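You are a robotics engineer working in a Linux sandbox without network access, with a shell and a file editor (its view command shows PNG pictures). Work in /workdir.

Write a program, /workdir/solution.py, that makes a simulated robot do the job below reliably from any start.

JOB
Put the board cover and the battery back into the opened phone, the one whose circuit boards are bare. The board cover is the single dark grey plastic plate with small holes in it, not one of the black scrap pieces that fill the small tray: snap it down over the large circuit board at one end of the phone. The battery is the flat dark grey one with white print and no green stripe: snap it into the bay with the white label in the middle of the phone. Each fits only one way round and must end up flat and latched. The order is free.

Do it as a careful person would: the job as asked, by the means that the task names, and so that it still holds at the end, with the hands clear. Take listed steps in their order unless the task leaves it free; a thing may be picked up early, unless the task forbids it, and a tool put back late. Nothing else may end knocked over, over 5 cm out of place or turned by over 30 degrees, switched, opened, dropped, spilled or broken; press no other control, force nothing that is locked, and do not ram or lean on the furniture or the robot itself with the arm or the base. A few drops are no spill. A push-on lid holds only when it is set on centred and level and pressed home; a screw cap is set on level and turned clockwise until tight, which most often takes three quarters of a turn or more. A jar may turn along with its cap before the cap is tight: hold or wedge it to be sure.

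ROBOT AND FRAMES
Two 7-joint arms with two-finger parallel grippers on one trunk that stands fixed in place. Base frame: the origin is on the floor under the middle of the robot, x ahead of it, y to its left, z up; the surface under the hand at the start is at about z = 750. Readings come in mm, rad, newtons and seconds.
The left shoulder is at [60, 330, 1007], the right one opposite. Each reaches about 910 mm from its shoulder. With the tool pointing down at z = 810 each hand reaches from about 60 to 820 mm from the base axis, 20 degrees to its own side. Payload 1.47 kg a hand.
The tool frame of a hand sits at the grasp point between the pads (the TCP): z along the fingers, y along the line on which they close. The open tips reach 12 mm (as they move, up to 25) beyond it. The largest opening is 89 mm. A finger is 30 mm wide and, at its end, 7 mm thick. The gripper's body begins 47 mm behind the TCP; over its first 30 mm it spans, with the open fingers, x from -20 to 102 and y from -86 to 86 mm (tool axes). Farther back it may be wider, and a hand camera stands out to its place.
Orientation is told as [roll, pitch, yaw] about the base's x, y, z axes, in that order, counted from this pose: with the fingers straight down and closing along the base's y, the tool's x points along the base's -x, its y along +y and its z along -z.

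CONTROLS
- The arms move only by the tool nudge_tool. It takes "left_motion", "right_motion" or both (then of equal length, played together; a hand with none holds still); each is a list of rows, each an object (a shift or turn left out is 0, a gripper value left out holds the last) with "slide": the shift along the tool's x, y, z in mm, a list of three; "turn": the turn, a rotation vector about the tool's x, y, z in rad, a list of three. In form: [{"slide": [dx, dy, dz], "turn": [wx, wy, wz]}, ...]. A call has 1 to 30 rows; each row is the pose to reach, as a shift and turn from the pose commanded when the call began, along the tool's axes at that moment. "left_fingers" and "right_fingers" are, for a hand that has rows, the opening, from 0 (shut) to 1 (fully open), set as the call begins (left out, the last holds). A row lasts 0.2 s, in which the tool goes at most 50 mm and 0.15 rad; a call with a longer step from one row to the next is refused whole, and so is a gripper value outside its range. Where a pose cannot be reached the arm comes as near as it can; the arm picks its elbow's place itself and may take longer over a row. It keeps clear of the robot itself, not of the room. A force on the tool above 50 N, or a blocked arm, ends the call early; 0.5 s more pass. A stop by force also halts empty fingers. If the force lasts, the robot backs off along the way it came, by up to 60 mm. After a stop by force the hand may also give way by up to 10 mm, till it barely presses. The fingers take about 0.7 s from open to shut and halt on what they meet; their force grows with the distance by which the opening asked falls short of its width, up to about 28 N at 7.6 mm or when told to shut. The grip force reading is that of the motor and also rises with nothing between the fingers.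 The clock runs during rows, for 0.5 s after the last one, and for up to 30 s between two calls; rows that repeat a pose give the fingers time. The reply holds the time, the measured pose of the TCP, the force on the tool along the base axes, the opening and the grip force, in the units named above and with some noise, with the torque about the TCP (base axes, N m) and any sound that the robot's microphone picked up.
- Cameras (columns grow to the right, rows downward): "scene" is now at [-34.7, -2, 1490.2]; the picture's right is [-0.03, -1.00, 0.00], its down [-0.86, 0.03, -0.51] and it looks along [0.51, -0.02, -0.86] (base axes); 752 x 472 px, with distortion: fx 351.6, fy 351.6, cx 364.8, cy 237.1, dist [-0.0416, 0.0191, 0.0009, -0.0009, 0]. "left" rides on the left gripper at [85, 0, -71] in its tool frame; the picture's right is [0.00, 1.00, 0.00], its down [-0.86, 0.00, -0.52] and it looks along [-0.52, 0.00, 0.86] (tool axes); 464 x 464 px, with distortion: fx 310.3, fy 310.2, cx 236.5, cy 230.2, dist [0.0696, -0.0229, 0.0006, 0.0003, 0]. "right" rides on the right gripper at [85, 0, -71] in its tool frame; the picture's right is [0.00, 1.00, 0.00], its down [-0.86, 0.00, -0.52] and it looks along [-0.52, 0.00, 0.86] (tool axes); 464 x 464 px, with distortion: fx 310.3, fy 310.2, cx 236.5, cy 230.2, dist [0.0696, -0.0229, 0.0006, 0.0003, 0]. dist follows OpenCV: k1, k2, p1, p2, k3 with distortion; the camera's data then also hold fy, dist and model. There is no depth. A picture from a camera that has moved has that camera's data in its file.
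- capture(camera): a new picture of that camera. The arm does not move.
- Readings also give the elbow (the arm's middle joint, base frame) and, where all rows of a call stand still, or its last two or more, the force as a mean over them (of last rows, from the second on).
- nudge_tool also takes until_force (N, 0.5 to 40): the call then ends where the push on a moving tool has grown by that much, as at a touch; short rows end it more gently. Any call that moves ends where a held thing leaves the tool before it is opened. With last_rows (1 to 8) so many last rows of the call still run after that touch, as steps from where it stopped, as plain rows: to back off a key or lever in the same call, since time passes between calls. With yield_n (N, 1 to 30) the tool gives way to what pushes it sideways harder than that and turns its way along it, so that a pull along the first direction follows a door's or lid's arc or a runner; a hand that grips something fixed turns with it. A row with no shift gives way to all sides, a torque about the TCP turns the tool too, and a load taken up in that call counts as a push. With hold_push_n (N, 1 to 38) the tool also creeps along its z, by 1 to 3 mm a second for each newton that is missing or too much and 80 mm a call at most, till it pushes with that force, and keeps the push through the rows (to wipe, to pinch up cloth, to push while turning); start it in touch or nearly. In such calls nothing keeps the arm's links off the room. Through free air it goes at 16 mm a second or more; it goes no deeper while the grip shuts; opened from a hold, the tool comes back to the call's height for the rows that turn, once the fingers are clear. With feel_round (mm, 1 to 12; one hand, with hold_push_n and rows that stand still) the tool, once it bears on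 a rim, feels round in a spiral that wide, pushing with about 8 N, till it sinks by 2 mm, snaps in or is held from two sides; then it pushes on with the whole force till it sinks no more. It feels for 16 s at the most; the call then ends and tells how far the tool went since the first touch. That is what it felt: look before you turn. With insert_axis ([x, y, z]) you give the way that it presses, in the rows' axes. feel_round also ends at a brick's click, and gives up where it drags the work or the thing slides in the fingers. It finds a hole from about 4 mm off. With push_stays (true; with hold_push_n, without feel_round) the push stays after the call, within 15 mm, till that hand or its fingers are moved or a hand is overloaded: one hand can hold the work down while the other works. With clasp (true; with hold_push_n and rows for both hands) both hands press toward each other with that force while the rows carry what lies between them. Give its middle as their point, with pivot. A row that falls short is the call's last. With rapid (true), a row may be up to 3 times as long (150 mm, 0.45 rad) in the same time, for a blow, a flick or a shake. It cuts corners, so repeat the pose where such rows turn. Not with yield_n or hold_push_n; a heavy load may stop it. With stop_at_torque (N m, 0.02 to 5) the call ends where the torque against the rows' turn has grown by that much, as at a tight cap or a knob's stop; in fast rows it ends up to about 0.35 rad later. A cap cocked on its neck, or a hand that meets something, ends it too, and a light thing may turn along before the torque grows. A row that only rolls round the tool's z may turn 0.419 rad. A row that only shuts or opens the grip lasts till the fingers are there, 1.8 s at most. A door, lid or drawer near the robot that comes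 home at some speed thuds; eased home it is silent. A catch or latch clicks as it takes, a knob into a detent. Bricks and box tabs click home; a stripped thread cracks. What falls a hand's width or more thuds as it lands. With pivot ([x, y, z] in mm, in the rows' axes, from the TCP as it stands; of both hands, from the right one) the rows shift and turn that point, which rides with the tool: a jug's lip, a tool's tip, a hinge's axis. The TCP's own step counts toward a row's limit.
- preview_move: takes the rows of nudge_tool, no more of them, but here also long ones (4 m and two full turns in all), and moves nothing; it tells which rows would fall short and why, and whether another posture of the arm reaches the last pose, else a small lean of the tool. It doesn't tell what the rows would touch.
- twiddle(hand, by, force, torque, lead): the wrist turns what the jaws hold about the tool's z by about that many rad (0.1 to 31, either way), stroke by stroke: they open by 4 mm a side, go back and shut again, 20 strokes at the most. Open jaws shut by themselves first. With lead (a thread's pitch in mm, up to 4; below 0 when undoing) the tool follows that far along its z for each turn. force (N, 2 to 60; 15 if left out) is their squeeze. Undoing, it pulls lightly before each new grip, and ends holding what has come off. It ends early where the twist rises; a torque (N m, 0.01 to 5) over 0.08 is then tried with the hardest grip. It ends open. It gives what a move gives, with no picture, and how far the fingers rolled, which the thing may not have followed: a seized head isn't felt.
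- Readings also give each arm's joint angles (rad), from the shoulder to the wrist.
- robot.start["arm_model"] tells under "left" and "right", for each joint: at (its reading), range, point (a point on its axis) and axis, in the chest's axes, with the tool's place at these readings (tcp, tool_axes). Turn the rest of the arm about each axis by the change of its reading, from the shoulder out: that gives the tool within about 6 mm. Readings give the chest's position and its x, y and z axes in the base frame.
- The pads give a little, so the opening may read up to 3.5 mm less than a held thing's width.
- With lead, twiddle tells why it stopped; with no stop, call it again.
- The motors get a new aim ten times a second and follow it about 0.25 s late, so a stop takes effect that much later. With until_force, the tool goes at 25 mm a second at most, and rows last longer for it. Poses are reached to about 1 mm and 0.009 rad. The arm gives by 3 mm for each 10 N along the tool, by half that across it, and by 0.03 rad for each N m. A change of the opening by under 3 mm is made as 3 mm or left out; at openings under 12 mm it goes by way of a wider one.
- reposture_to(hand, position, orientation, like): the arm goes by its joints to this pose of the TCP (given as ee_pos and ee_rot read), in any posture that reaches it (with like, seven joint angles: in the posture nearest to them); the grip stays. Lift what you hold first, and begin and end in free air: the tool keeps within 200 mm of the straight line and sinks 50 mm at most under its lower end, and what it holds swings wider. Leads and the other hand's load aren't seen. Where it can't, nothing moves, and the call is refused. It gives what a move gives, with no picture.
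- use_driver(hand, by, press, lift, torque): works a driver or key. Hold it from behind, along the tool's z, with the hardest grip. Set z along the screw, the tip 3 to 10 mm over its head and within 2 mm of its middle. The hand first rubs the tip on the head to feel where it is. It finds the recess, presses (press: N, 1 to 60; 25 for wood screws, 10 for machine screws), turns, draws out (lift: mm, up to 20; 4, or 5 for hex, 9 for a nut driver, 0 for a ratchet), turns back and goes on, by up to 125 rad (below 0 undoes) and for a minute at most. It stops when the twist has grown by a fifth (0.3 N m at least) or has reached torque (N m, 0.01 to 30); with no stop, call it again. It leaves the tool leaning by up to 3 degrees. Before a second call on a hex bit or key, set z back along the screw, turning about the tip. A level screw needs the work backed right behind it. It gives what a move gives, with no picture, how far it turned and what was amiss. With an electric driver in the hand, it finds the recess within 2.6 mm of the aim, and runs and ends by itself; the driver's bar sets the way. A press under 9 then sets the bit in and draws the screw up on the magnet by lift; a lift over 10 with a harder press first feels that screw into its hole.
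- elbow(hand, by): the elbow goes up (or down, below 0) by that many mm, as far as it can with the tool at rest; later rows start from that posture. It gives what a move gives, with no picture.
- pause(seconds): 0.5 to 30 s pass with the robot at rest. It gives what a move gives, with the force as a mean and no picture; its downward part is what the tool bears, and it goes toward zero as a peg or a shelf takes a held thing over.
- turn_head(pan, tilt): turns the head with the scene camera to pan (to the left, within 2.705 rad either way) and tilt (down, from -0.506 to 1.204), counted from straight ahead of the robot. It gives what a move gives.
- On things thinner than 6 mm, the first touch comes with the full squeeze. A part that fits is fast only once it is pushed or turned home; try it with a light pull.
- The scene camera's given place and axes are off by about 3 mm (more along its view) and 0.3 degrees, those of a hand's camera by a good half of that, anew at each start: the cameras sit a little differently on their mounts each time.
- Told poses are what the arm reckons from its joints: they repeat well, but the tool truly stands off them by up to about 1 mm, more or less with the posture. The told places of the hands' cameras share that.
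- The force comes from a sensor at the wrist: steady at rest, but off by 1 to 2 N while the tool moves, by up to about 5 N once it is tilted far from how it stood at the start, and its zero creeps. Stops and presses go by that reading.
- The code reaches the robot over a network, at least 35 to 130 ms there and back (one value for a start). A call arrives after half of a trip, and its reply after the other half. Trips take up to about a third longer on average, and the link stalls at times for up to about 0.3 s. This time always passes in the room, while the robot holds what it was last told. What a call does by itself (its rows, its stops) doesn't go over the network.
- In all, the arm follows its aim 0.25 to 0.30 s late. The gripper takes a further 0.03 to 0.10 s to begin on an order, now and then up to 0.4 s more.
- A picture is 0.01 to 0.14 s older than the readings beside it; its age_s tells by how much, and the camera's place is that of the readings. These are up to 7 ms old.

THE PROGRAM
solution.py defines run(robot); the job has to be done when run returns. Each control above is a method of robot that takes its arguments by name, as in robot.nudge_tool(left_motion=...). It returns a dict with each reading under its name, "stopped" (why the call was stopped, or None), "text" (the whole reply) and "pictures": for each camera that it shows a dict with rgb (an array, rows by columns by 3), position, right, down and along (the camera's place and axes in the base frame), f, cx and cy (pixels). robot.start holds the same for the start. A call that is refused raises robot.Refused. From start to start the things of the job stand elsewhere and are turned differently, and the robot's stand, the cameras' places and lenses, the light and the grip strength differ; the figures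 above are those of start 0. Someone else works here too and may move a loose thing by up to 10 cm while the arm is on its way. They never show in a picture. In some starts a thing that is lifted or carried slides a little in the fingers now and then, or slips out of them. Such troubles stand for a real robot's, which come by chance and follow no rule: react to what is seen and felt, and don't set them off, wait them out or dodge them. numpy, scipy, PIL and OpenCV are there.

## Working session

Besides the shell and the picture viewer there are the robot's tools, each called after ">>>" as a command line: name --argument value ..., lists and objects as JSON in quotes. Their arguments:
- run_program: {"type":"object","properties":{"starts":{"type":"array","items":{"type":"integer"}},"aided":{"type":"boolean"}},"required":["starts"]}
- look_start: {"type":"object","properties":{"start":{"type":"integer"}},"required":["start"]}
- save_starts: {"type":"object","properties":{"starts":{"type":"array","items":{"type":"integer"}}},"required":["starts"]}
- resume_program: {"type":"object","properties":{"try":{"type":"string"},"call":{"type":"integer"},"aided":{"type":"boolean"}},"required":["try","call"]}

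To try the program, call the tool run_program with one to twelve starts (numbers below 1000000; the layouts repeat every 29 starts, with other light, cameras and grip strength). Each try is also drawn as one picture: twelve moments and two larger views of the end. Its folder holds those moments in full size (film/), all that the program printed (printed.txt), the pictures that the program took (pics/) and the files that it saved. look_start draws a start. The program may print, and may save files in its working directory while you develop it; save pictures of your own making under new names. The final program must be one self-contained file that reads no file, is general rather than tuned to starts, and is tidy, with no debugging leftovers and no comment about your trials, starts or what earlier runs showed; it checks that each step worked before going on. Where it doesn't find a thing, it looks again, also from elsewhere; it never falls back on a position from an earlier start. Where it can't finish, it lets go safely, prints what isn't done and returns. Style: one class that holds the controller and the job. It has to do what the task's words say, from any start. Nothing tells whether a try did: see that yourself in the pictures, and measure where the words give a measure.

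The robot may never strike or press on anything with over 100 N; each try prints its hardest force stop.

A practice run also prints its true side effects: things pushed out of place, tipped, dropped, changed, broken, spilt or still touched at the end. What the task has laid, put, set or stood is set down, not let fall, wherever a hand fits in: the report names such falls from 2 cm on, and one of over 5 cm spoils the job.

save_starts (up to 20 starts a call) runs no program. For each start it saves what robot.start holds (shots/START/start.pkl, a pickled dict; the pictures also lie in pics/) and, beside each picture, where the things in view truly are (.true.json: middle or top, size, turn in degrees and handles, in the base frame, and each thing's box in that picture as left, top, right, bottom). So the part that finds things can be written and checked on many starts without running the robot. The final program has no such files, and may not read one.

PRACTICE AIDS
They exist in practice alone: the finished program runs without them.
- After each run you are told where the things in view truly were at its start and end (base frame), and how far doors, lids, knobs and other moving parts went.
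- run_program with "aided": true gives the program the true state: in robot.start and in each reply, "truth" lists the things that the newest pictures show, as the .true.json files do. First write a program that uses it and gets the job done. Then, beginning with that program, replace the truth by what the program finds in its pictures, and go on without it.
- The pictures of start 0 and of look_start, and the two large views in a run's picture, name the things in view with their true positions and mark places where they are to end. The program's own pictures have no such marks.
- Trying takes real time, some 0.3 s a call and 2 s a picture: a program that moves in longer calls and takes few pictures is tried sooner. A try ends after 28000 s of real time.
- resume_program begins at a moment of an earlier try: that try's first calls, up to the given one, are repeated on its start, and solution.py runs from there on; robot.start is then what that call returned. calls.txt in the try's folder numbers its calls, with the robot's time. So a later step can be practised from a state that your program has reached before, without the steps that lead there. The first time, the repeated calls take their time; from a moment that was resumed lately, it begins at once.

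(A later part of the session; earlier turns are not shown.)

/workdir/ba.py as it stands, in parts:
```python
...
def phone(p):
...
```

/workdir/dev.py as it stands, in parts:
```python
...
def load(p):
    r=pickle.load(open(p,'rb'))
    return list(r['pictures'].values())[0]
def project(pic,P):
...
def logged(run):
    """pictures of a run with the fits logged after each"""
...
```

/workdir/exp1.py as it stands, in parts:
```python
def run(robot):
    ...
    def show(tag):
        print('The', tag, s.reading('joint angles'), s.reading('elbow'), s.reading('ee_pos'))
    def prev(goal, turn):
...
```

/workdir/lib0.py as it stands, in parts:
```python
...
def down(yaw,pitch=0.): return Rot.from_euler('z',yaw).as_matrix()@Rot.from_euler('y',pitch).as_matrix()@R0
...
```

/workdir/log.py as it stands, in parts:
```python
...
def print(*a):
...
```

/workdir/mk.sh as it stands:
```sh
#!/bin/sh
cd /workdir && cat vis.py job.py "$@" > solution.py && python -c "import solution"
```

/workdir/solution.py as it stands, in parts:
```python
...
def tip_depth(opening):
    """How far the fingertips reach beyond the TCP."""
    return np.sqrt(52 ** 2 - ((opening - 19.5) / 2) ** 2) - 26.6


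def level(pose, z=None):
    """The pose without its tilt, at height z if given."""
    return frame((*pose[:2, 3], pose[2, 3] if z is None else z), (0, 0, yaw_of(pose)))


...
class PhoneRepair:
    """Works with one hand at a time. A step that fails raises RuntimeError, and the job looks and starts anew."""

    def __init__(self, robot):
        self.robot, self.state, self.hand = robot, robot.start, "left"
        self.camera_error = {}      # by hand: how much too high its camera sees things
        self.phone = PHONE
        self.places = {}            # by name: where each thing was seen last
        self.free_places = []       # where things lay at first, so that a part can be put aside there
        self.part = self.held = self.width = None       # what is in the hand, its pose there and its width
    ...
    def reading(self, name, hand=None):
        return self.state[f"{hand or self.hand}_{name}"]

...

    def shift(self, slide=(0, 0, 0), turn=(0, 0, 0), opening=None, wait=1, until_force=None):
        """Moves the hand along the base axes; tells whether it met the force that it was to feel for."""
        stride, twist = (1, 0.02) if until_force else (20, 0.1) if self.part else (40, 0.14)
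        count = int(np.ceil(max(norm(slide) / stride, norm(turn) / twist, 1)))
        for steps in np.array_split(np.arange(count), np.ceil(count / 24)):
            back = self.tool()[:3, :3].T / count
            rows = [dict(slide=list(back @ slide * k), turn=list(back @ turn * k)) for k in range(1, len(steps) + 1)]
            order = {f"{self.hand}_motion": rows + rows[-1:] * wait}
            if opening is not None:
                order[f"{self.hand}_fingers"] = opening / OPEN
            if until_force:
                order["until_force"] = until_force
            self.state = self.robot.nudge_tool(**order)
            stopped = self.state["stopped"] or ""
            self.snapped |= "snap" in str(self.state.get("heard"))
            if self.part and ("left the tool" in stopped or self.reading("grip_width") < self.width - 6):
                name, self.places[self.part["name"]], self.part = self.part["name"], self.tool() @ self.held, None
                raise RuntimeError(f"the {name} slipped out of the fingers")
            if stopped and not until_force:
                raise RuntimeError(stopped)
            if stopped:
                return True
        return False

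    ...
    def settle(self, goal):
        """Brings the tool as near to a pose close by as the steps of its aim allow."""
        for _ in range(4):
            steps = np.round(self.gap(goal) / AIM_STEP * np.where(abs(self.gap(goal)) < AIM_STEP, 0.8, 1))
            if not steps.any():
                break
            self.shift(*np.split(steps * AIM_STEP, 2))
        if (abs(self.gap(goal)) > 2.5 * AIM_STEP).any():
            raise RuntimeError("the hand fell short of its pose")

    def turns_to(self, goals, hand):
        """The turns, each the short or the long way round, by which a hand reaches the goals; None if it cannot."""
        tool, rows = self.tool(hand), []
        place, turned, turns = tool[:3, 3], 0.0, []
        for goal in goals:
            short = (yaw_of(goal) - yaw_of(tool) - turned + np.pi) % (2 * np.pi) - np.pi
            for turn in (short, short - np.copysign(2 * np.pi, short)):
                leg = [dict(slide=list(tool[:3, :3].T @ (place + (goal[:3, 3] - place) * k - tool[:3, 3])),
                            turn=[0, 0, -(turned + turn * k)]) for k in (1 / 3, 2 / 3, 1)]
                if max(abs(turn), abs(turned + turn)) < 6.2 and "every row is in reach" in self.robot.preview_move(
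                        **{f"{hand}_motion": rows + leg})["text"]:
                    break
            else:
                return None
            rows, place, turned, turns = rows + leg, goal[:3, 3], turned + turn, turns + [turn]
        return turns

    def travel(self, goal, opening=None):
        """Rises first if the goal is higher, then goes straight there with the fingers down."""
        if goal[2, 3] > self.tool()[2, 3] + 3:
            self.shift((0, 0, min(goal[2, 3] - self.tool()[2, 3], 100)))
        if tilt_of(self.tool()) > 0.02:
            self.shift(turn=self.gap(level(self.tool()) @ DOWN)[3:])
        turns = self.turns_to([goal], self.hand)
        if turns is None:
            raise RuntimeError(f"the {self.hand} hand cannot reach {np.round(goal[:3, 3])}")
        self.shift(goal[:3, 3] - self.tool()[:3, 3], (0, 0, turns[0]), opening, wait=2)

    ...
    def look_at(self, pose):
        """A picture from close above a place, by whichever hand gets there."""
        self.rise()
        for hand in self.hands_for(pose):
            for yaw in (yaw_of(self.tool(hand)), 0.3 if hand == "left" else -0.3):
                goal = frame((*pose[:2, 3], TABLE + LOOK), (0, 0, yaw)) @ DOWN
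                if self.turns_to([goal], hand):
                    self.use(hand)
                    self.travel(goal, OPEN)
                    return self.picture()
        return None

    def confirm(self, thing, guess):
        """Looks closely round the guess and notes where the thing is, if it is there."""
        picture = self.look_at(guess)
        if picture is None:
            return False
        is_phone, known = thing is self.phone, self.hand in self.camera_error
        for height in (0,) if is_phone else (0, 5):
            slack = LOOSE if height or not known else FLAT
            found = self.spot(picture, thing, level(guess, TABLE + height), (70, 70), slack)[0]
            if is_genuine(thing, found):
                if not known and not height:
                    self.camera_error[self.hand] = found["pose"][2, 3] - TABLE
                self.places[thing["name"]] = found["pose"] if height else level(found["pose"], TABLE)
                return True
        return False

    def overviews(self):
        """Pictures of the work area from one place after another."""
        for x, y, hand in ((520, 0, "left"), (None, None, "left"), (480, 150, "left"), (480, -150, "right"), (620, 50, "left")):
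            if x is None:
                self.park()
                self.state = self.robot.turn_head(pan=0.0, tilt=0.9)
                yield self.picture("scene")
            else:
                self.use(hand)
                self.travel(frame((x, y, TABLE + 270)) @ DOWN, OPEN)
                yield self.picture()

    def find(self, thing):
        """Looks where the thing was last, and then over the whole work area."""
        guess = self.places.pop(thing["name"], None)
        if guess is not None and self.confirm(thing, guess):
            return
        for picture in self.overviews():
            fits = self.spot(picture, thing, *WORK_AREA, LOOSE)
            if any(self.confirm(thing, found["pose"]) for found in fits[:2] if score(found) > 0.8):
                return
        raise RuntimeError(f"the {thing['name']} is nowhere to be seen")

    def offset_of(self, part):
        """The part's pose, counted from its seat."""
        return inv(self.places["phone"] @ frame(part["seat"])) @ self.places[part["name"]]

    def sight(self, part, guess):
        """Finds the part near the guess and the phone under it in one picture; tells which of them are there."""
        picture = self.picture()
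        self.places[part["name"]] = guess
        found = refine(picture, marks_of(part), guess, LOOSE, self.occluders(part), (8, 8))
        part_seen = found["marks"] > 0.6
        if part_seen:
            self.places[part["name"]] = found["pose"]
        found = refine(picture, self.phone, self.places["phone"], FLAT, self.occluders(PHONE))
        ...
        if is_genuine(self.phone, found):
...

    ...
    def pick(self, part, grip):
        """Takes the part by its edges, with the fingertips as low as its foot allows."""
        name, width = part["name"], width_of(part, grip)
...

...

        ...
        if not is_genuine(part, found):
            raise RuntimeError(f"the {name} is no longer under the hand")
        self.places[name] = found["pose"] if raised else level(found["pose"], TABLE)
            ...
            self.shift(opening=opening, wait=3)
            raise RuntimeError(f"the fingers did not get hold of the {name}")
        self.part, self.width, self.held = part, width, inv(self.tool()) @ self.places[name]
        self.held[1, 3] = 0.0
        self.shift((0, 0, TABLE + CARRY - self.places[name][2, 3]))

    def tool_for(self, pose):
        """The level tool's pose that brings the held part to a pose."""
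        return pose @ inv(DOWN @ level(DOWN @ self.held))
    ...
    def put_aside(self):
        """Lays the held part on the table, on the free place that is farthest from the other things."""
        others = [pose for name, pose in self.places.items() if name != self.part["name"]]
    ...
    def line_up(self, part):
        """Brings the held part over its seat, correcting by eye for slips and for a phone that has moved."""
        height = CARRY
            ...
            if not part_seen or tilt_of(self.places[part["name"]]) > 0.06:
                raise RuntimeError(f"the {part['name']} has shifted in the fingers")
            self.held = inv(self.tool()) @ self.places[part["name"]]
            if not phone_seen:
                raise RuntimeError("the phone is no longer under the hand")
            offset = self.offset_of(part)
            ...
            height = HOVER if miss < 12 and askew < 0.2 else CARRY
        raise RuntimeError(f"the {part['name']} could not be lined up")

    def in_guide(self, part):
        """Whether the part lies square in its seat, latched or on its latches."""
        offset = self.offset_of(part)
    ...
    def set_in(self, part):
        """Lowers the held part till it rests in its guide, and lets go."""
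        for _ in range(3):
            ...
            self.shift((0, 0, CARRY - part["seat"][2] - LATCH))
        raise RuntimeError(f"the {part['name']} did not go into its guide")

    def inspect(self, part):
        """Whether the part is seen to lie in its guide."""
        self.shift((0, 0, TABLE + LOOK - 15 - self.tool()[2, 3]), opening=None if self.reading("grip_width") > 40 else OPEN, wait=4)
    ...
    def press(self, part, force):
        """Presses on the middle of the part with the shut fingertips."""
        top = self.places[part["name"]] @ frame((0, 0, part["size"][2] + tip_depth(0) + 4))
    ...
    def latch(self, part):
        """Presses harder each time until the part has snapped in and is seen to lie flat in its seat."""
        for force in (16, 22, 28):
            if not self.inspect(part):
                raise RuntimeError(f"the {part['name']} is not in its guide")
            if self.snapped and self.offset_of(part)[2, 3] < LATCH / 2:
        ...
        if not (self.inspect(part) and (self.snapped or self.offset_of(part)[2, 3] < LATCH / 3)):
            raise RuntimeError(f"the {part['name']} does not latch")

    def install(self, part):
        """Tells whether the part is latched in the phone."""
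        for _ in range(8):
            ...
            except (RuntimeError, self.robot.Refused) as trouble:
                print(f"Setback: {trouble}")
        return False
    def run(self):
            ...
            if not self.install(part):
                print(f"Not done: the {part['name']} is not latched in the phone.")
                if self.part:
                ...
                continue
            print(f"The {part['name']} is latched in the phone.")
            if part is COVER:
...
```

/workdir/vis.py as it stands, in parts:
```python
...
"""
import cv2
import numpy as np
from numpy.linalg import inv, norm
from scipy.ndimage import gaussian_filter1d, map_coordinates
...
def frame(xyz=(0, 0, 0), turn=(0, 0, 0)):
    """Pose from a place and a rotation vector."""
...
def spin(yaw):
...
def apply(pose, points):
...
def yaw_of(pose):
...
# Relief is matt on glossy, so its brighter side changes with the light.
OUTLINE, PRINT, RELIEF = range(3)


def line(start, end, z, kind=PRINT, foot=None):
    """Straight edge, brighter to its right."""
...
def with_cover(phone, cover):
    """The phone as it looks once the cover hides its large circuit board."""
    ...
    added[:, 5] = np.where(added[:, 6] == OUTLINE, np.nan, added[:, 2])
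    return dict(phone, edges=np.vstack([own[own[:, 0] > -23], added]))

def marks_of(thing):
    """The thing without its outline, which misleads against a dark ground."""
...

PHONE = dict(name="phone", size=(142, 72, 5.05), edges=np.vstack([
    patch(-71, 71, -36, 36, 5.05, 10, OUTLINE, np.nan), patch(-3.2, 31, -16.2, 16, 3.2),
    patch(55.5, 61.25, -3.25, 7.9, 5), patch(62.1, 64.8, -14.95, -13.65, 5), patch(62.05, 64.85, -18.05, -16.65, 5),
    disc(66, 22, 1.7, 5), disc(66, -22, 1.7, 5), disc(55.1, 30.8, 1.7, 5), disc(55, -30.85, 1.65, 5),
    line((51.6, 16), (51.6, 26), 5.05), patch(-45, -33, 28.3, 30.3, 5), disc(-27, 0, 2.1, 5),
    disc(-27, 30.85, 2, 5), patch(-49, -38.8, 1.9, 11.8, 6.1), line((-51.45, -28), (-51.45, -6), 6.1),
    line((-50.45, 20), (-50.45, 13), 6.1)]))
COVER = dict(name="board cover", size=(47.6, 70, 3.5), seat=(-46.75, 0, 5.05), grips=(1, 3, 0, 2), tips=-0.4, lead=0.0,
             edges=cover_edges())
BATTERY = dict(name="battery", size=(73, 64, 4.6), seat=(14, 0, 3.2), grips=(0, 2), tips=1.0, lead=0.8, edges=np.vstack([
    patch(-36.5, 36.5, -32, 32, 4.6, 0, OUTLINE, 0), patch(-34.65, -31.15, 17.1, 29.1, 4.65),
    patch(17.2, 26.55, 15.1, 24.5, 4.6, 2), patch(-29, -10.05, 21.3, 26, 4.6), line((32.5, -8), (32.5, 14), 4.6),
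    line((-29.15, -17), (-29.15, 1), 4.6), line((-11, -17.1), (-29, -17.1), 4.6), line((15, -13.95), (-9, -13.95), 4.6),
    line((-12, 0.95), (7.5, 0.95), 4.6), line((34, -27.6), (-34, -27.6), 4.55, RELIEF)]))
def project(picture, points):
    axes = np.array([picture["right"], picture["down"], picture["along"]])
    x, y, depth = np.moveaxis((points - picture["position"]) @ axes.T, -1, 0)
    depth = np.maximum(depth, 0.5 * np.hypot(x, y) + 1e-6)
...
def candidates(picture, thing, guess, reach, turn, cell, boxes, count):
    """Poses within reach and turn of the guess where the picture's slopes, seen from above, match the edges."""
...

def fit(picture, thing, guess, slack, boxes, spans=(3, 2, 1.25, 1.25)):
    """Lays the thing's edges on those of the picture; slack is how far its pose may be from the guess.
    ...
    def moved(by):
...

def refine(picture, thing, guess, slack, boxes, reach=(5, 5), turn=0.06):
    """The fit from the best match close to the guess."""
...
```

```bash
cd /workdir && cp job.py job_v1.py && cp vis.py vis_v1.py && python - <<'E'
s=open('vis.py').read()
s=s.replace('''import cv2
import numpy as np
''','''from itertools import product

import cv2
import numpy as np
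''')
s=s.replace('''    return dict(phone, edges=np.vstack([own[own[:, 0] > -23], added]))''','''    return dict(phone, edges=np.vstack([own[own[:, 0] > -23], added]), blocks=phone["blocks"] + [(-71, -23, -35, 35, 8.6)])''')
s=s.replace('''PHONE = dict(name="phone", size=(142, 72, 5.05), edges=np.vstack([''','''PHONE = dict(name="phone", size=(142, 72, 5.05), blocks=[
    (-71, 71, -36, 36, 5.05), (-56, -27, -38, 0, 5.05), (-62, -23, -30, 30, 6.2)], edges=np.vstack([''')
s=s.replace("tips=-0.4, lead=0.0","tips=-0.9, lead=0.0").replace("lead=0.8","lead=0.3")
s=s.replace('''def fit(picture, thing, guess, slack, boxes, spans=(3, 2, 1.25, 1.25)):''','''def fit(picture, thing, guess, slack, boxes, spans):''')
s=s[:s.index('def refine(')]+'''def refine(picture, thing, guess, slack, boxes, reach=5):
    """The better of a narrow and a wide fit from the best match close to the guess."""
    guess = candidates(picture, thing, guess, (reach, reach), 0.07, 0.6, boxes, 1)[0]
    return max((fit(picture, thing, guess, slack, boxes, (*wide, 3, 2, 1.25, 1.25)) for wide in ((), (6, 4))), key=score)


def refine_leaning(picture, part, guess, boxes, reach=5):
    """The fit of a part that may lie tilted and against any ground."""
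    best = refine(picture, marks_of(part), guess, LOOSE, boxes, reach)
    if best["marks"] < 0.93:
        leans = [best["pose"] @ frame(turn=(x, y, 0)) for x, y in product((-0.12, 0, 0.12), repeat=2)]
        best = max([best] + [refine(picture, marks_of(part), lean, LOOSE, boxes) for lean in leans], key=score)
    return fit(picture, part, best["pose"], (1e-3,) * 3 + (1e-5,) * 3, boxes, (1.25,))


def score(found):
    return found["marks"] + found["outline"]


def shows_green(picture, thing, pose):
    x, y, z = thing["size"]
    face = np.array([(u * x, v * y, z) for u, v in product(np.linspace(-0.45, 0.45, 30), repeat=2)])
    pixels = project(picture, apply(pose, face)).astype(np.float32)[None]
    red, green, blue = cv2.remap(picture["rgb"], pixels, None, cv2.INTER_LINEAR)[0].T.astype(float)
    return np.mean(green > 1.3 * np.maximum(red, blue) + 10) > 0.02


def is_genuine(picture, thing, found):
    return (found["seen"] >= 40 and (found["marks"] > 0.6 or found["marks"] > 0.45 and found["outline"] > 0.85)
            and not (thing is BATTERY and shows_green(picture, thing, found["pose"])))
'''
s=s.replace('''OUTLINE, PRINT, RELIEF = range(3)
''','''OUTLINE, PRINT, RELIEF = range(3)
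FLAT = (5, 5, 3, 0.004, 0.004, 0.1)                     # slack of a fit, along and about x, y and z
LOOSE = (5, 5, 5, 0.1, 0.1, 0.1)
''')
open('vis.py','w').write(s)
E
cat > job.py <<'E'


TABLE = 750.0
WORK_AREA = frame((590, 0, TABLE)), (190, 280)          # middle and half sides of the area that is searched
SIDE = dict(left=1, right=-1)
REST = [0.75, -0.9, -0.73, 2.46, -0.55, 1.46, -2.5]     # joints of a parked arm: elbow out, wrist unwound
DOWN = np.diag([-1.0, 1.0, -1.0, 1.0])                  # the tool's axes with the fingers straight down
AIM_STEP = np.array([1.03] * 3 + [0.0087] * 3)          # the arm's aim changes in such steps
OPEN, PLAY = 89.0, 5.0                                  # widest opening; gap between an open finger and a part
LOOK, CARRY, HOVER = 65.0, 18.0, 11.0                   # over the table: the empty tool; a held part's foot
LATCH = 1.4                                             # a part that is not yet latched rests this much higher


def tip_depth(opening):
    """How far the fingertips reach beyond the TCP."""
    return np.sqrt(52 ** 2 - ((opening - 19.5) / 2) ** 2) - 26.6


def level(pose, z=None):
    """The pose without its tilt, at height z if given."""
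    return frame((*pose[:2, 3], pose[2, 3] if z is None else z), (0, 0, yaw_of(pose)))


def tilt_of(pose):
    return np.arccos(min(abs(pose[2, 2]), 1.0))


def box_of(thing, pose):
    x, y, z = thing["size"]
    return pose, np.array([-x / 2 - 1.5, -y / 2 - 1.5, 0.3]), np.array([x / 2 + 1.5, y / 2 + 1.5, z])


def heading(pose, hand):
    """The pose's yaw, counted so that it lies within the wrist's range."""
    return SIDE[hand] * ((SIDE[hand] * yaw_of(pose) + 0.4) % (2 * np.pi) - 0.4)


def stretch(pose, hand):
    """How far a place is from the hand's shoulder."""
    return norm(pose[:2, 3] - (60, 330 * SIDE[hand]))


def hold_of(grip):
    """A grip is the hand's heading against the part's, in quarter turns, and its shift along the part's sides."""
    return spin(grip[0] * np.pi / 2) @ frame((grip[1], 0, 0))


def width_of(part, grip):
    return part["size"][1 - grip[0] % 2]


class PhoneRepair:
    """Works with one hand at a time. A step that fails raises RuntimeError, and the job looks and starts anew."""

    def __init__(self, robot):
        self.robot, self.state, self.hand = robot, robot.start, "right"
        self.camera_error = dict.fromkeys(SIDE, 0.0)    # how much too high each hand's camera sees things
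        self.floor = dict.fromkeys(SIDE, 0.0)           # how much too high each hand feels the table
        self.phone = PHONE
        self.places = {}                                # by name: where each thing was seen last
        self.free_places = []                           # where things lay at first, to put a part aside there
        self.failed_grips = []
        self.part = self.held = self.width = None       # what is in the hand, its pose there and its width
        self.snapped = False

    # Moving

    def reading(self, name, hand=None):
        return self.state[f"{hand or self.hand}_{name}"]

    def tool(self, hand=None):
        turn = Rotation.from_euler("xyz", self.reading("ee_rot", hand)).as_rotvec()
        return frame(self.reading("ee_pos", hand), turn) @ DOWN

    def shift(self, slide=(0, 0, 0), turn=(0, 0, 0), opening=None, wait=1, until_force=None):
        """Moves the hand along the base axes; tells whether it met the force that it was to feel for."""
        stride, twist = (max(1, norm(slide) / 20), 0.02) if until_force else (20, 0.1) if self.part else (40, 0.14)
        count = int(np.ceil(max(norm(slide) / stride, norm(turn) / twist, 1)))
        for steps in np.array_split(np.arange(count), np.ceil(count / 24)):
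            back = self.tool()[:3, :3].T / count
            rows = [dict(slide=list(back @ slide * k), turn=list(back @ turn * k)) for k in range(1, len(steps) + 1)]
            order = {f"{self.hand}_motion": rows + rows[-1:] * wait}
            if opening is not None:
                order[f"{self.hand}_fingers"] = opening / OPEN
            if until_force:
                order["until_force"] = until_force
            self.state = self.robot.nudge_tool(**order)
            stopped = self.state["stopped"] or ""
            self.snapped |= "snap" in str(self.state.get("heard"))
            if self.part and ("left the tool" in stopped or self.reading("grip_width") < self.width - 6):
                raise RuntimeError(f"the {self.forget_part()} slipped out of the fingers")
            if stopped and not until_force:
                raise RuntimeError(stopped)
            if stopped:
                return True
        return False

    def gap(self, goal):
        tool = self.tool()
        return np.r_[goal[:3, 3] - tool[:3, 3], Rotation.from_matrix(goal[:3, :3] @ tool[:3, :3].T).as_rotvec()]

    def settle(self, goal):
        """Brings the tool as near to a pose close by as the steps of its aim allow."""
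        for _ in range(4):
            steps = np.round(self.gap(goal) / AIM_STEP * np.where(abs(self.gap(goal)) < AIM_STEP, 0.8, 1))
            if not steps.any():
                break
            self.shift(*np.split(steps * AIM_STEP, 2))
        if (abs(self.gap(goal)) > 2.5 * AIM_STEP).any():
            raise RuntimeError("the hand fell short of its pose")

    def turns_to(self, goals, hand):
        """The turns by which a hand reaches the goals one after another; None if it cannot."""
        tool, rows, turns = self.tool(hand), [], []
        wound = SIDE[hand] * (self.reading("joint angles", hand)[6] + 2.65)
        start = yaw_of(tool) + 2 * np.pi * round((wound - yaw_of(tool)) / (2 * np.pi))
        place = tool[:3, 3]
        for goal in goals:
            turn = heading(goal, hand) - start - sum(turns)
            if np.cos(turn) > 0.96:
                turn = np.arcsin(np.sin(turn))
            rows += [dict(slide=list(tool[:3, :3].T @ (place + (goal[:3, 3] - place) * k - tool[:3, 3])),
                          turn=[0, 0, -(sum(turns) + turn * k)]) for k in (1 / 3, 2 / 3, 1)]
            place, turns = goal[:3, 3], turns + [turn]
        if norm(turns, 1) < 4 * np.pi and "every row is in reach" in self.robot.preview_move(**{f"{hand}_motion": rows})["text"]:
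            return turns
        return None

    def travel(self, goal, opening=None):
        """Rises first if the goal is higher, then goes straight there with the fingers down."""
        if goal[2, 3] > self.tool()[2, 3] + 3:
            self.shift((0, 0, min(goal[2, 3] - self.tool()[2, 3], 100)))
        if tilt_of(self.tool()) > 0.02:
            self.shift(turn=self.gap(level(self.tool()) @ DOWN)[3:])
        turns = self.turns_to([goal], self.hand)
        if turns is None:
            raise RuntimeError(f"the {self.hand} hand cannot reach {np.round(goal[:3, 3])}")
        self.shift(goal[:3, 3] - self.tool()[:3, 3], (0, 0, turns[0]), opening, wait=2)

    def rise(self, height=LOOK):
        if self.tool()[2, 3] < TABLE + height - 3:
            self.shift((0, 0, TABLE + height - self.tool()[2, 3]))

    def park(self):
        """Takes the empty hand up and out to its own side, and the arm into its easy posture."""
        side = SIDE[self.hand]
        place = [350, 400 * side, TABLE + 250]
        self.rise(150)
        self.shift(place - self.tool()[:3, 3], opening=OPEN)
        self.state = self.robot.reposture_to(hand=self.hand, position=place, orientation=[0, 0, 0.3 * side], like=REST)

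    def use(self, hand):
        if hand != self.hand:
            self.park()
            self.hand = hand

    def hands_for(self, pose):
        """Both hands; the one at work comes first unless the other is much nearer."""
        return sorted(SIDE, key=lambda hand: stretch(pose, hand) - 130 * (hand == self.hand))

    # Looking

    def picture(self, camera=None):
        camera = camera or self.hand
        picture = dict(self.robot.capture(camera=camera)["pictures"][camera])
        picture["position"] = np.array(picture["position"]) - [0, 0, self.camera_error.get(camera, 0.0)]
        return picture

    def occluders(self, thing):
        """Boxes round what may hide a thing: the fingers, the gripper and, over the phone, the parts."""
        half, tips = self.reading("grip_width") / 2, tip_depth(self.reading("grip_width"))
        shapes = [((-16, half - 0.5, -30), (16, half + 8, tips + 0.7)), ((-17, half, -30), (17, half + 14, tips - 7)),
                  ((-20, half - 3, -60), (20, 90, tips - 36))]
        boxes = [(self.tool() @ spin(side), np.array(low), np.array(high)) for low, high in shapes for side in (0, np.pi)]
        return boxes + [box_of(part, self.places[part["name"]]) for part in (COVER, BATTERY)
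                        if thing is self.phone and part["name"] in self.places]

    def ground(self, points):
        """The height of the phone over the table under each of the points."""
        x, y, _ = apply(inv(self.places["phone"]), points).T
        return np.max([top * ((x0 < x) & (x < x1) & (y0 < y) & (y < y1)) for x0, x1, y0, y1, top in self.phone["blocks"]], 0)

    def lies_flat(self, thing, pose):
        """Whether the thing lies flat on the table in that pose."""
        return thing is self.phone or tilt_of(pose) < 0.03 and np.mean(self.ground(apply(pose, thing["edges"][:, :3])) > 0) < 0.1

    def note(self, picture, thing, found):
        """Keeps the pose if the fit is genuine. What lies on the table also shows the camera's error in height."""
        if not is_genuine(picture, thing, found):
            return False
        self.places[thing["name"]] = found["pose"]
        if self.lies_flat(thing, found["pose"]):
            self.camera_error[self.hand] += found["pose"][2, 3] - TABLE
            self.places[thing["name"]] = level(found["pose"], TABLE)
        return True

    def spot(self, picture, thing, middle, reach):
        """Fits of the thing, lying flat, to the likeliest places round the middle; the best first."""
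        boxes = self.occluders(thing)
        guesses = candidates(picture, thing, level(middle, TABLE), reach, np.pi, 2.0, boxes, 3)
        return sorted((refine(picture, thing, guess, FLAT, boxes) for guess in guesses), key=score, reverse=True)

    def look_at(self, pose, sideways=0.0):
        """A picture from close above a place, by whichever hand gets there."""
        self.rise()
        for hand in self.hands_for(pose):
            for yaw in (yaw_of(self.tool(hand)), 0.3 * SIDE[hand]):
                goal = frame((*pose[:2, 3], TABLE + LOOK), (0, 0, yaw + sideways * SIDE[hand])) @ DOWN
                if self.turns_to([goal], hand):
                    self.use(hand)
                    self.travel(goal, OPEN)
                    return self.picture()
        return None

    def confirm(self, thing, guess, sideways=0.0):
        """Looks closely round the guess and notes where the thing is, if it is there."""
        picture = self.look_at(guess, sideways)
        if picture is None:
            return False
        found = self.spot(picture, thing, guess, (70, 70))[0]
        if thing is not self.phone and not (score(found) > 1.55 and self.lies_flat(thing, found["pose"])):
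            boxes = self.occluders(thing)
            guess = candidates(picture, marks_of(thing), level(guess, TABLE + 5), (70, 70), np.pi, 1.2, boxes, 1)[0]
            found = max(found, refine_leaning(picture, thing, guess, boxes), key=lambda item: item["marks"])
        return self.note(picture, thing, found)

    def overviews(self):
        """Pictures of the work area from one place after another."""
        for x, y in ((520, 0), (480, 150), (480, -150), (620, 50)):
            goal = frame((x, y, TABLE + 270)) @ DOWN
            self.rise()
            hand = next((hand for hand in self.hands_for(goal) if self.turns_to([goal], hand)), None)
            if hand:
                self.use(hand)
                self.travel(goal, OPEN)
                yield self.picture()
        self.park()
        self.state = self.robot.turn_head(pan=0.0, tilt=0.9)
        yield self.picture("scene")

    def find(self, thing):
        """Looks where the thing was last, then over the whole work area, then round the phone from other sides."""
        last = self.places.pop(thing["name"], None)
        if last is not None and self.confirm(thing, last):
            return
        for picture in self.overviews():
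            fits = [found for found in self.spot(picture, thing, *WORK_AREA)[:2] if score(found) > 0.95]
            if any(self.confirm(thing, found["pose"]) for found in fits):
                return
        for guess, sideways in product((last, self.places.get("phone")), (1.0, 2.0)):
            if guess is not None and self.confirm(thing, guess, sideways):
                return
        raise RuntimeError(f"the {thing['name']} is nowhere to be seen")

    def offset_of(self, part):
        """The part's pose, counted from its seat."""
        return inv(self.places["phone"] @ frame(part["seat"])) @ self.places[part["name"]]

    def sight(self, part, guess):
        """Finds the part near the guess and the phone under it in one picture; tells which of them are there."""
        picture = self.picture()
        found = refine_leaning(picture, part, guess, self.occluders(part), 8)
        part_seen = is_genuine(picture, part, found)
        self.places[part["name"]] = found["pose"] if part_seen else guess
        found = refine(picture, self.phone, self.places["phone"], FLAT, self.occluders(self.phone))
        if not is_genuine(picture, self.phone, found):
            found = self.spot(picture, self.phone, self.places["phone"], (120, 120))[0]
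        phone_seen = is_genuine(picture, self.phone, found)
        if phone_seen:
            self.places["phone"] = found["pose"]
        return part_seen, phone_seen

    # Taking and putting down

    def tips_for(self, part, grip):
        """How high over the part's foot the fingertips have to stay to clear the phone as they close."""
        width = width_of(part, grip)
        tips = [(x, side * (opening / 2 + out), tip_depth(width) - tip_depth(opening)) for x, side, opening, out
                in product(np.linspace(-17, 17, 9), (1, -1), (width, width + 2 * PLAY), (0, 5, 9.5))]
        tips = apply(self.places[part["name"]] @ hold_of(grip), np.array(tips))
        ground = self.ground(tips)
        return max((TABLE + np.where(ground > 0, ground + 0.3, -0.9) - tips[:, 2]).max(), part["tips"])

    def plan(self, part):
        """The hand and grip that take the part deepest and bring it to its seat with the least ado."""
        lying, seat = self.places[part["name"]], self.places["phone"] @ frame(part["seat"])
        options = []
        for grip in product(range(4), (0, -10, 10)):
            tips, hold = self.tips_for(part, grip), hold_of(grip) @ DOWN
            goals = [level(lying, TABLE + 22) @ hold]
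            if grip[0] in part["grips"]:
                goals += [frame(goals[0][:3, 3]) @ spin(yaw_of(seat)) @ spin(yaw_of(hold)) @ DOWN, level(seat, TABLE + 26) @ hold]
            for rank, hand in enumerate(self.hands_for(seat)):
                turned = [SIDE[hand] * heading(goal, hand) for goal in goals]
                cost = (2 * (tips - part["tips"]) + abs(grip[1]) / 10 + 2 * (grip[0] not in part["grips"][:2]) + rank
                        + np.ptp(turned) / 2 + 3 * max(-min(turned), max(turned) - 5.2, 0)
                        + max(stretch(seat, hand) - 700, 0) / 5 + 2 * self.failed_grips.count(grip[0] % 2))
                if tips < part["size"][2] - 1.2:
                    options.append((cost, hand, grip, goals))
        for _, hand, grip, goals in sorted(options, key=lambda option: option[0]):
            if self.turns_to(goals, hand):
                return hand, grip
        raise RuntimeError(f"no hand can take the {part['name']} to its seat")

    def pick(self, part, grip):
        """Takes the part by its edges, with the fingertips as low as its foot allows."""
        name, width, hold = part["name"], width_of(part, grip), hold_of(grip) @ DOWN
        opening = width + 2 * PLAY

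        def tips_at(height):
            return self.places[name] @ frame((0, 0, height + tip_depth(opening))) @ hold

        self.travel(level(self.places[name], TABLE + LOOK) @ hold, opening)
        self.failed_grips.append(grip[0] % 2)
        if self.shift(self.gap(tips_at(13))[:3], until_force=6):
            raise RuntimeError(f"something is in the way over the {name}")
        self.settle(tips_at(13))
        picture, boxes = self.picture(), self.occluders(part)
        flat = self.lies_flat(part, self.places[name])
        if not self.note(picture, part, refine(picture, part, self.places[name], FLAT, boxes) if flat
                         else refine_leaning(picture, part, self.places[name], boxes)):
            self.failed_grips.pop()
            raise RuntimeError(f"the {name} is no longer under the hand")
        tips = self.tips_for(part, grip) + tip_depth(width) - tip_depth(opening)
        self.settle(tips_at(tips + 4))
        if flat:
            self.shift((0, 0, -tips - 8), until_force=2.5)
            floor = -self.gap(tips_at(0))[2]
            if abs(floor) > 2.5:
                raise RuntimeError(f"the fingers do not meet the table beside the {name}")
            self.floor[self.hand] = floor
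        self.settle(tips_at(tips + self.floor[self.hand]))
        self.snapped = False
        self.shift(opening=width - 9, wait=4)
        if abs(self.reading("grip_width") - width) > 1.6:
            self.shift(opening=opening, wait=3)
            raise RuntimeError(f"the fingers did not get hold of the {name}")
        self.part, self.width, self.held = part, width, inv(self.tool()) @ self.places[name]
        self.shift((0, 0, TABLE + CARRY - self.places[name][2, 3]), opening=0)
        self.failed_grips.clear()

    def tool_for(self, pose):
        """The level tool's pose that brings the held part to a pose."""
        return pose @ inv(DOWN @ level(DOWN @ self.held))

    def carry(self, pose):
        """Takes the held part to a pose, low over the table; it is turned first, so that it arrives square."""
        now = self.tool() @ self.held
        if np.cos(yaw_of(pose) - yaw_of(now)) < 0.98:
            self.travel(self.tool_for(frame((*now[:2, 3], TABLE + CARRY), (0, 0, yaw_of(pose)))))
        self.travel(self.tool_for(level(pose, TABLE + CARRY)))

    def forget_part(self):
        """Notes where the held part leaves the hand; tells its name."""
        name, self.part = self.part["name"], None
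        self.places[name] = self.tool() @ self.held
        return name

    def release(self):
        self.forget_part()
        self.shift(opening=self.width + 2 * PLAY, wait=3)

    def set_down(self):
        self.shift((0, 0, TABLE - 6 - (self.tool() @ self.held)[2, 3]), until_force=3)
        self.release()

    def put_aside(self):
        """Lays the held part on the table, on the free place that is farthest from the other things."""
        others = [pose for name, pose in self.places.items() if name != self.part["name"]]
        place = max(self.free_places, key=lambda place: min(norm((place - pose)[:2, 3]) for pose in others))
        now = self.tool() @ self.held
        for yaw in sorted((yaw_of(place), yaw_of(place) + np.pi), key=lambda yaw: -np.cos(yaw - yaw_of(now))):
            pose = frame((*place[:2, 3], TABLE + CARRY), (0, 0, yaw))
            if self.turns_to([self.tool_for(pose)], self.hand):
                self.carry(pose)
                break
        self.set_down()

    # Setting in

    def line_up(self, part):
        """Brings the held part over its seat, correcting by eye for slips and for a phone that has moved."""
        height = CARRY
        for attempt in range(8):
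            aim = level(self.places["phone"], TABLE) @ frame((part["seat"][0] + part["lead"], 0, height))
            if height == CARRY:
                self.carry(aim)
            self.settle(self.tool_for(aim))
            part_seen, phone_seen = self.sight(part, self.tool() @ self.held)
            self.held = inv(self.tool()) @ self.places[part["name"]]
            if not phone_seen:
                self.set_down()
                raise RuntimeError("the phone is no longer under the hand")
            if not part_seen or tilt_of(self.places[part["name"]]) > 0.045:
                raise RuntimeError(f"the {part['name']} has shifted in the fingers")
            offset = self.offset_of(part)
            miss, askew = norm(offset[:2, 3] - (part["lead"], 0)), abs(yaw_of(offset))
            if height == HOVER and miss < 0.6 + 0.1 * attempt and askew < 0.012:
                return
            height = HOVER if miss < 12 and askew < 0.2 else CARRY
        raise RuntimeError(f"the {part['name']} could not be lined up")

    def in_guide(self, part):
        """Whether the part lies square in its seat, latched or on its latches."""
        offset = self.offset_of(part)
        return (abs(offset[:3, 3]) < (1.5, 1.2, LATCH + 1)).all() and abs(yaw_of(offset)) < 0.03

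    def set_in(self, part):
        """Lowers the held part till it rests in its guide, and lets go."""
        for _ in range(3):
            self.line_up(part)
            self.shift((0, 0, part["seat"][2] - HOVER - 4), until_force=5)
            if all(self.sight(part, self.tool() @ self.held)) and self.in_guide(part):
                self.release()
                return
            self.shift((0, 0, CARRY - part["seat"][2] - LATCH))
        raise RuntimeError(f"the {part['name']} did not go into its guide")

    def inspect(self, part):
        """Whether the part is seen to lie in its guide."""
        self.shift((0, 0, TABLE + LOOK - 15 - self.tool()[2, 3]), opening=None if self.reading("grip_width") > 40 else OPEN, wait=4)
        return all(self.sight(part, self.places[part["name"]])) and self.in_guide(part)

    def press(self, part, force):
        """Presses on the middle of the part with the shut fingertips."""
        top = self.places[part["name"]] @ frame((0, 0, part["size"][2] + tip_depth(0) + 4))
        self.shift(opening=0, wait=4)
        self.settle(frame(top[:3, 3], (0, 0, yaw_of(self.tool()))) @ DOWN)
        self.shift((0, 0, -10 - 0.35 * force), until_force=force)
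        self.shift((0, 0, 12))

    def latch(self, part):
        """Presses harder each time until the part has snapped in and is seen to lie flat in its seat."""
        for force in (16, 22, 28):
            if not self.inspect(part):
                raise RuntimeError(f"the {part['name']} is not in its guide")
            if self.snapped and self.offset_of(part)[2, 3] < LATCH / 2:
                return
            self.press(part, force)
        if not (self.inspect(part) and (self.snapped or self.offset_of(part)[2, 3] < LATCH / 3)):
            raise RuntimeError(f"the {part['name']} does not latch")

    # The job

    def install(self, part):
        """Tells whether the part is latched in the phone."""
        for _ in range(14):
            try:
                if self.part:
                    self.put_aside()
                for thing in (self.phone, part):
                    first = thing["name"] not in self.places
                    self.find(thing)
                    if first and self.lies_flat(thing, self.places[thing["name"]]):
                        self.free_places.append(self.places[thing["name"]])
                if not self.in_guide(part):
                    hand, grip = self.plan(part)
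                    if hand != self.hand:
                        self.use(hand)
                        self.find(self.phone)
                    self.pick(part, grip)
                    if grip[0] not in part["grips"]:
                        continue
                    self.set_in(part)
                self.latch(part)
                return True
            except (RuntimeError, self.robot.Refused) as trouble:
                print(f"Setback: {trouble}")
        return False

    def run(self):
        self.use("left")
        for part in (COVER, BATTERY):
            if not self.install(part):
                print(f"Not done: the {part['name']} is not latched in the phone.")
                if self.part:
                    self.set_down()
                continue
            print(f"The {part['name']} is latched in the phone.")
            if part is COVER:
                self.phone = with_cover(PHONE, COVER)
                del self.places[COVER["name"]]
        self.park()


def run(robot):
    PhoneRepair(robot).run()
E
./mk.sh; cat > /tmp/a.py <<'E'
from solution import *
from dev import logged
import time
def sh(p): return f"{np.round(p[:3,3],1).tolist()} {np.round(Rotation.from_matrix(p[:3,:3]).as_euler('xyz',degrees=True),1).tolist()}"
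class R: start=None
import solution
for s in (1,4,6,8,11,12):
    P=logged(f'016_start{s}'); phone=None; done=False
    for p in P:
        if 'batt' in p['step']: done=True
        for f in p['fits']:
            if 'phone' in f[0] and f[3]>.8: phone=f[1]
        if 'confirm' not in p['step'] or p['n']>200 or (s==4 and p['n']>120): continue
        mv=p['mv'].split('[');pos=eval('['+mv[1]);rot=eval('['+mv[2].split(']')[0]+']');w=float(p['mv'].split(' w ')[1].split()[0])
        if pos[2]>830 or p['rgb'].shape[1]!=464: continue
        c=PhoneRepair(R); c.hand='left'; c.state={'left_ee_pos':pos,'left_ee_rot':rot,'left_grip_width':w}
        if done: c.phone=with_cover(PHONE,COVER)
        th=c.phone if 'phone' in p['step'] else COVER if 'cover' in p['step'] else BATTERY
        if phone is not None: c.places['phone']=level(phone,750)
        c.look_at=lambda *a:p
        def note(pic,thing,f): print(s,p['n'],th['name'][-7:],sh(f['pose']),f['seen'],'o',round(f['outline'],2),'m',round(f['marks'],2),bool(is_genuine(pic,thing,f)),'flat',bool(c.lies_flat(thing,f['pose'])),f'{time.time()-t:.1f}s')
        c.note=note; t=time.time()
        c.confirm(th,frame(pos))
E
python < /tmp/a.py
```

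```text
1 14 phone [668.4, -12.8, 754.8] [-0.1, -0.3, -78.1] 263 o 1.0 m 0.98 True flat True 1.2s
1 19 phone [668.4, -12.7, 755.1] [-0.1, -0.3, -78.1] 263 o 1.0 m 0.98 True flat True 1.2s
1 33 phone [668.7, -13.3, 755.0] [-0.0, -0.3, -78.1] 263 o 0.98 m 0.98 True flat True 1.2s
1 38 phone [668.7, -13.2, 755.2] [-0.0, -0.3, -78.1] 263 o 0.99 m 0.98 True flat True 1.2s
1 49 phone [668.1, -13.0, 755.0] [-0.1, -0.3, -78.1] 263 o 1.0 m 0.98 True flat True 1.2s
1 55 phone [668.3, -12.8, 755.0] [-0.1, -0.3, -78.1] 263 o 1.0 m 0.98 True flat True 1.3s
1 70 phone [670.3, -8.4, 751.7] [-0.0, -0.0, -78.2] 263 o 0.99 m 0.98 True flat True 1.4s
1 86 d cover [538.0, 46.9, 754.7] [0.2, 0.1, 89.9] 288 o 0.95 m 0.83 True flat True 0.6s
1 134 phone [671.6, -14.1, 750.3] [-0.0, -0.2, -78.7] 263 o 0.64 m 0.71 True flat True 1.4s
4 14 phone [505.4, -64.5, 750.7] [0.1, 0.1, -177.3] 263 o 0.98 m 0.98 True flat True 1.2s
4 24 d cover [488.4, 50.1, 750.2] [0.0, 0.0, 90.1] 288 o 0.94 m 0.91 True flat True 0.5s
4 50 phone [508.5, -65.1, 750.0] [0.0, -0.3, -177.3] 263 o 1.0 m 0.98 True flat True 1.2s
4 56 d cover [507.1, 25.0, 750.4] [0.2, 0.0, 115.2] 288 o 0.99 m 0.82 True flat True 0.6s
4 79 phone [507.7, -64.0, 750.1] [0.2, -0.2, -177.4] 263 o 0.88 m 0.67 True flat True 1.3s
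4 85 d cover [550.0, -63.4, 755.4] [-0.4, -0.3, -177.8] 288 o 0.26 m 0.9 True flat False 2.2s
4 112 d cover [470.9, -129.6, 750.4] [6.0, -5.4, 8.4] 288 o 0.15 m 0.34 False flat False 2.3s
4 117 d cover [468.4, -130.0, 754.9] [-2.2, -1.9, -25.5] 288 o 0.14 m 0.32 False flat False 2.2s
6 15 phone [654.8, 52.0, 751.1] [-0.0, 0.1, -0.6] 263 o 0.99 m 0.96 True flat True 1.3s
6 26 d cover [589.2, 147.5, 749.7] [0.2, 0.0, 89.8] 288 o 0.94 m 0.71 True flat True 0.5s
6 76 phone [658.7, 51.1, 749.8] [0.0, -0.0, -0.5] 263 o 0.6 m 0.69 True flat True 1.3s
6 87 battery [589.4, -51.9, 750.1] [-0.1, -0.0, 89.7] 193 o 0.82 m 0.99 True flat True 0.6s
6 109 phone [658.4, 50.8, 750.0] [-0.1, 0.2, -0.6] 461 o 0.99 m 0.88 True flat True 1.3s
6 114 battery [607.3, -34.2, 749.9] [0.1, 0.1, 74.1] 193 o 0.89 m 0.96 True flat True 0.6s
6 140 phone [657.9, 50.9, 750.3] [-0.1, 0.2, -0.6] 461 o 0.86 m 0.87 True flat True 1.3s
6 146 battery [641.7, -11.9, 754.8] [8.2, 0.1, 41.5] 193 o 0.52 m 0.97 True flat False 2.2s
6 156 battery [641.0, -11.8, 754.8] [8.4, 0.3, 41.4] 193 o 0.67 m 0.98 True flat False 2.1s
6 196 phone [656.3, 51.5, 749.9] [-0.0, 0.2, 0.0] 461 o 0.99 m 0.85 True flat True 1.2s
8 14 phone [660.4, 33.8, 754.2] [-0.1, -0.1, 177.5] 263 o 0.92 m 0.97 True flat True 1.3s
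8 24 d cover [591.2, 100.4, 749.9] [0.3, -0.0, 90.1] 288 o 0.91 m 0.76 True flat True 0.5s
8 41 phone [660.2, 32.1, 749.6] [-0.2, 0.1, 177.5] 263 o 1.0 m 0.98 True flat True 1.2s
8 47 d cover [591.3, 98.9, 750.0] [-0.1, -0.1, 90.0] 288 o 0.83 m 0.75 True flat True 0.5s
8 69 phone [660.4, 31.9, 749.9] [-0.2, 0.1, 177.5] 263 o 1.0 m 0.98 True flat True 1.2s
8 74 d cover [595.4, 97.8, 749.8] [-0.4, -0.3, 90.1] 288 o 0.79 m 0.73 True flat True 2.0s
8 89 phone [660.4, 32.2, 749.7] [-0.2, 0.1, 177.5] 263 o 1.0 m 0.98 True flat True 1.2s
8 95 d cover [595.2, 98.0, 749.9] [0.3, -0.3, 89.8] 288 o 0.78 m 0.69 True flat True 2.3s
8 144 phone [662.1, 33.3, 750.3] [-0.1, 0.1, 177.7] 263 o 0.69 m 0.68 True flat True 1.3s
8 155 battery [591.6, -99.3, 749.8] [-0.1, -0.0, 90.1] 193 o 0.79 m 0.96 True flat True 0.6s
11 13 phone [562.5, 65.8, 753.1] [0.1, 0.2, -14.3] 263 o 1.0 m 0.96 True flat True 1.3s
11 23 d cover [490.3, 150.6, 750.0] [0.3, -0.0, 89.9] 288 o 0.95 m 0.88 True flat True 0.5s
11 65 phone [564.4, 64.6, 750.1] [0.1, 0.2, -14.2] 263 o 0.9 m 0.73 True flat True 1.4s
11 76 battery [490.8, -49.1, 749.8] [0.1, -0.0, 89.8] 193 o 0.8 m 0.99 True flat True 0.7s
12 14 phone [660.8, -5.8, 753.6] [-0.0, -0.2, -132.4] 263 o 0.79 m 0.98 True flat True 1.3s
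12 24 d cover [538.5, 51.9, 749.9] [0.2, 0.1, 90.0] 288 o 0.94 m 0.87 True flat True 0.6s
12 68 phone [663.7, -6.3, 749.8] [0.0, -0.2, -132.6] 263 o 0.81 m 0.69 True flat True 1.3s
12 123 phone [663.3, -9.5, 751.9] [-0.1, -0.0, -132.6] 461 o 0.84 m 0.91 True flat True 1.4s
12 129 battery [544.0, -152.3, 752.0] [0.1, -0.0, 90.3] 193 o 0.9 m 0.98 True flat True 0.6s
12 161 phone [663.4, -9.0, 752.3] [-0.3, 0.2, -132.7] 461 o 0.97 m 0.91 True flat True 1.4s
12 166 battery [543.6, -152.1, 752.0] [0.1, -0.1, 90.1] 193 o 0.98 m 0.96 True flat True 0.7s
```

```bash
cd /workdir && python - <<'E'
s=open('job.py').read()
s=s.replace('''        if abs(self.reading("grip_width") - width) > 1.6:''','''        if not -2.5 < self.reading("grip_width") - width < 1:''')
s=s.replace('''self.places[name][2, 3]), opening=0)''','''self.places[name][2, 3]))''')
open('job.py','w').write(s)
E
cat > log.py <<'E'


# ---- development logging ----
import builtins as _b
def print(*a):
    with open('log.txt', 'a') as f: _b.print(*a, file=f)
    if str(a[0]).startswith(('Setback', 'Not done', 'The ')): _b.print(*a)
np.set_printoptions(suppress=True, legacy='1.25')
def _show(p):
    return f"{np.round(p[:3,3],2).tolist()} {np.round(Rotation.from_matrix(p[:3,:3]).as_euler('xyz',degrees=True),2).tolist()}"
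_genuine = is_genuine
def is_genuine(picture, thing, r):
    ok = _genuine(picture, thing, r)
    print(f"      fit {thing['name'][-7:]} {_show(r['pose'])} seen {r['seen']} o {r['outline']:.2f} m {r['marks']:.2f} {bool(ok)}")
    return ok
def _wrap(name, after=None):
    f = getattr(PhoneRepair, name)
    def g(self, *a, **k):
        if after is None:
            print(f"[{self.state['clock']:.0f}] {name}", *[x['name'] if isinstance(x, dict) and 'name' in x else x for x in a if isinstance(x, (dict, int, float, str, tuple)) and not (isinstance(x, dict) and 'rgb' in x)])
        r = f(self, *a, **k)
        if after: after(self, r, *a, **k)
        return r
    setattr(PhoneRepair, name, g)
for _n in ('find', 'confirm', 'pick', 'set_in', 'line_up', 'release', 'put_aside', 'latch', 'press', 'park', 'inspect'): _wrap(_n)
_wrap('shift', lambda s, r, *a, **k: print('    mv', s.hand[0], s.reading('ee_pos'), s.reading('ee_rot'), 'Fz', s.reading('force')[2], 'w', s.reading('grip_width'), (s.state['stopped'] or '')[:70] if not r else f"touch {k.get('until_force')}", s.state.get('heard') or ''))
_wrap('plan', lambda s, r, part: print('  plan', r, 'tips', [[round(s.tips_for(part, (g, d)), 1) for d in (0, -10, 10)] for g in (0, 1)], 'offset', _show(s.offset_of(part)), 'cam', round(s.camera_error[r[0]], 2), 'floor', round(s.floor[r[0]], 2), 'j7', s.reading('joint angles')[6]))
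_wrap('sight', lambda s, r, part, g: print('  sight', part['name'][-7:], [bool(x) for x in r], 'offset', _show(s.offset_of(part)), 'held', _show(DOWN @ inv(s.tool()) @ s.places[part['name']]) if s.part else ''))
_wrap('picture', lambda s, r, *a: print('    picture', *a, np.round(r['position'], 1).tolist()))
E
cat > drop.py <<'E'


# ---- practice only: drop the parts over the phone ----
_line_up = PhoneRepair.line_up
def _dropping(self, part):
    if not hasattr(self, 'rng'):
        self.rng, self.drops = np.random.default_rng(int(abs(self.robot.start['left_ee_pos'][0] * 10)) + 1), {}
    if self.drops.get(part['name'], 0) < 3:
        self.drops[part['name']] = self.drops.get(part['name'], 0) + 1
        for _ in range(20):
            r, a = 75 * self.rng.random() ** 1.3, self.rng.uniform(0, 2 * np.pi)
            aim = level(self.places['phone'], TABLE) @ frame((part['seat'][0] + r * np.cos(a), r * np.sin(a), CARRY), (0, 0, self.rng.normal(0, 0.05)))
            if stretch(aim, self.hand) < 700 and aim[0, 3] > 490 and self.turns_to([self.tool_for(aim)], self.hand): break
        self.carry(aim)
        print('  DROP', part['name'], np.round([r * np.cos(a), r * np.sin(a)]))
        self.release()
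        raise RuntimeError('test drop')
    return _line_up(self, part)
PhoneRepair.line_up = _dropping
_run = PhoneRepair.park
def run(robot):
    s = PhoneRepair(robot)
    s.run()
    try:
        s.find(s.phone)
        for yaw in (0, 1.57, 3.14, 4.71):
            g = level(s.places['phone'] @ frame((5, 0, 0)), TABLE + 50) @ spin(yaw) @ DOWN
            if s.turns_to([g], s.hand):
                s.travel(g, OPEN); print('  around', yaw); s.sight(BATTERY, s.places['phone'] @ frame(BATTERY['seat']))
        s.park()
    except RuntimeError as e:
        print(e)
E
./mk.sh log.py drop.py
```

```text
(no output)
```

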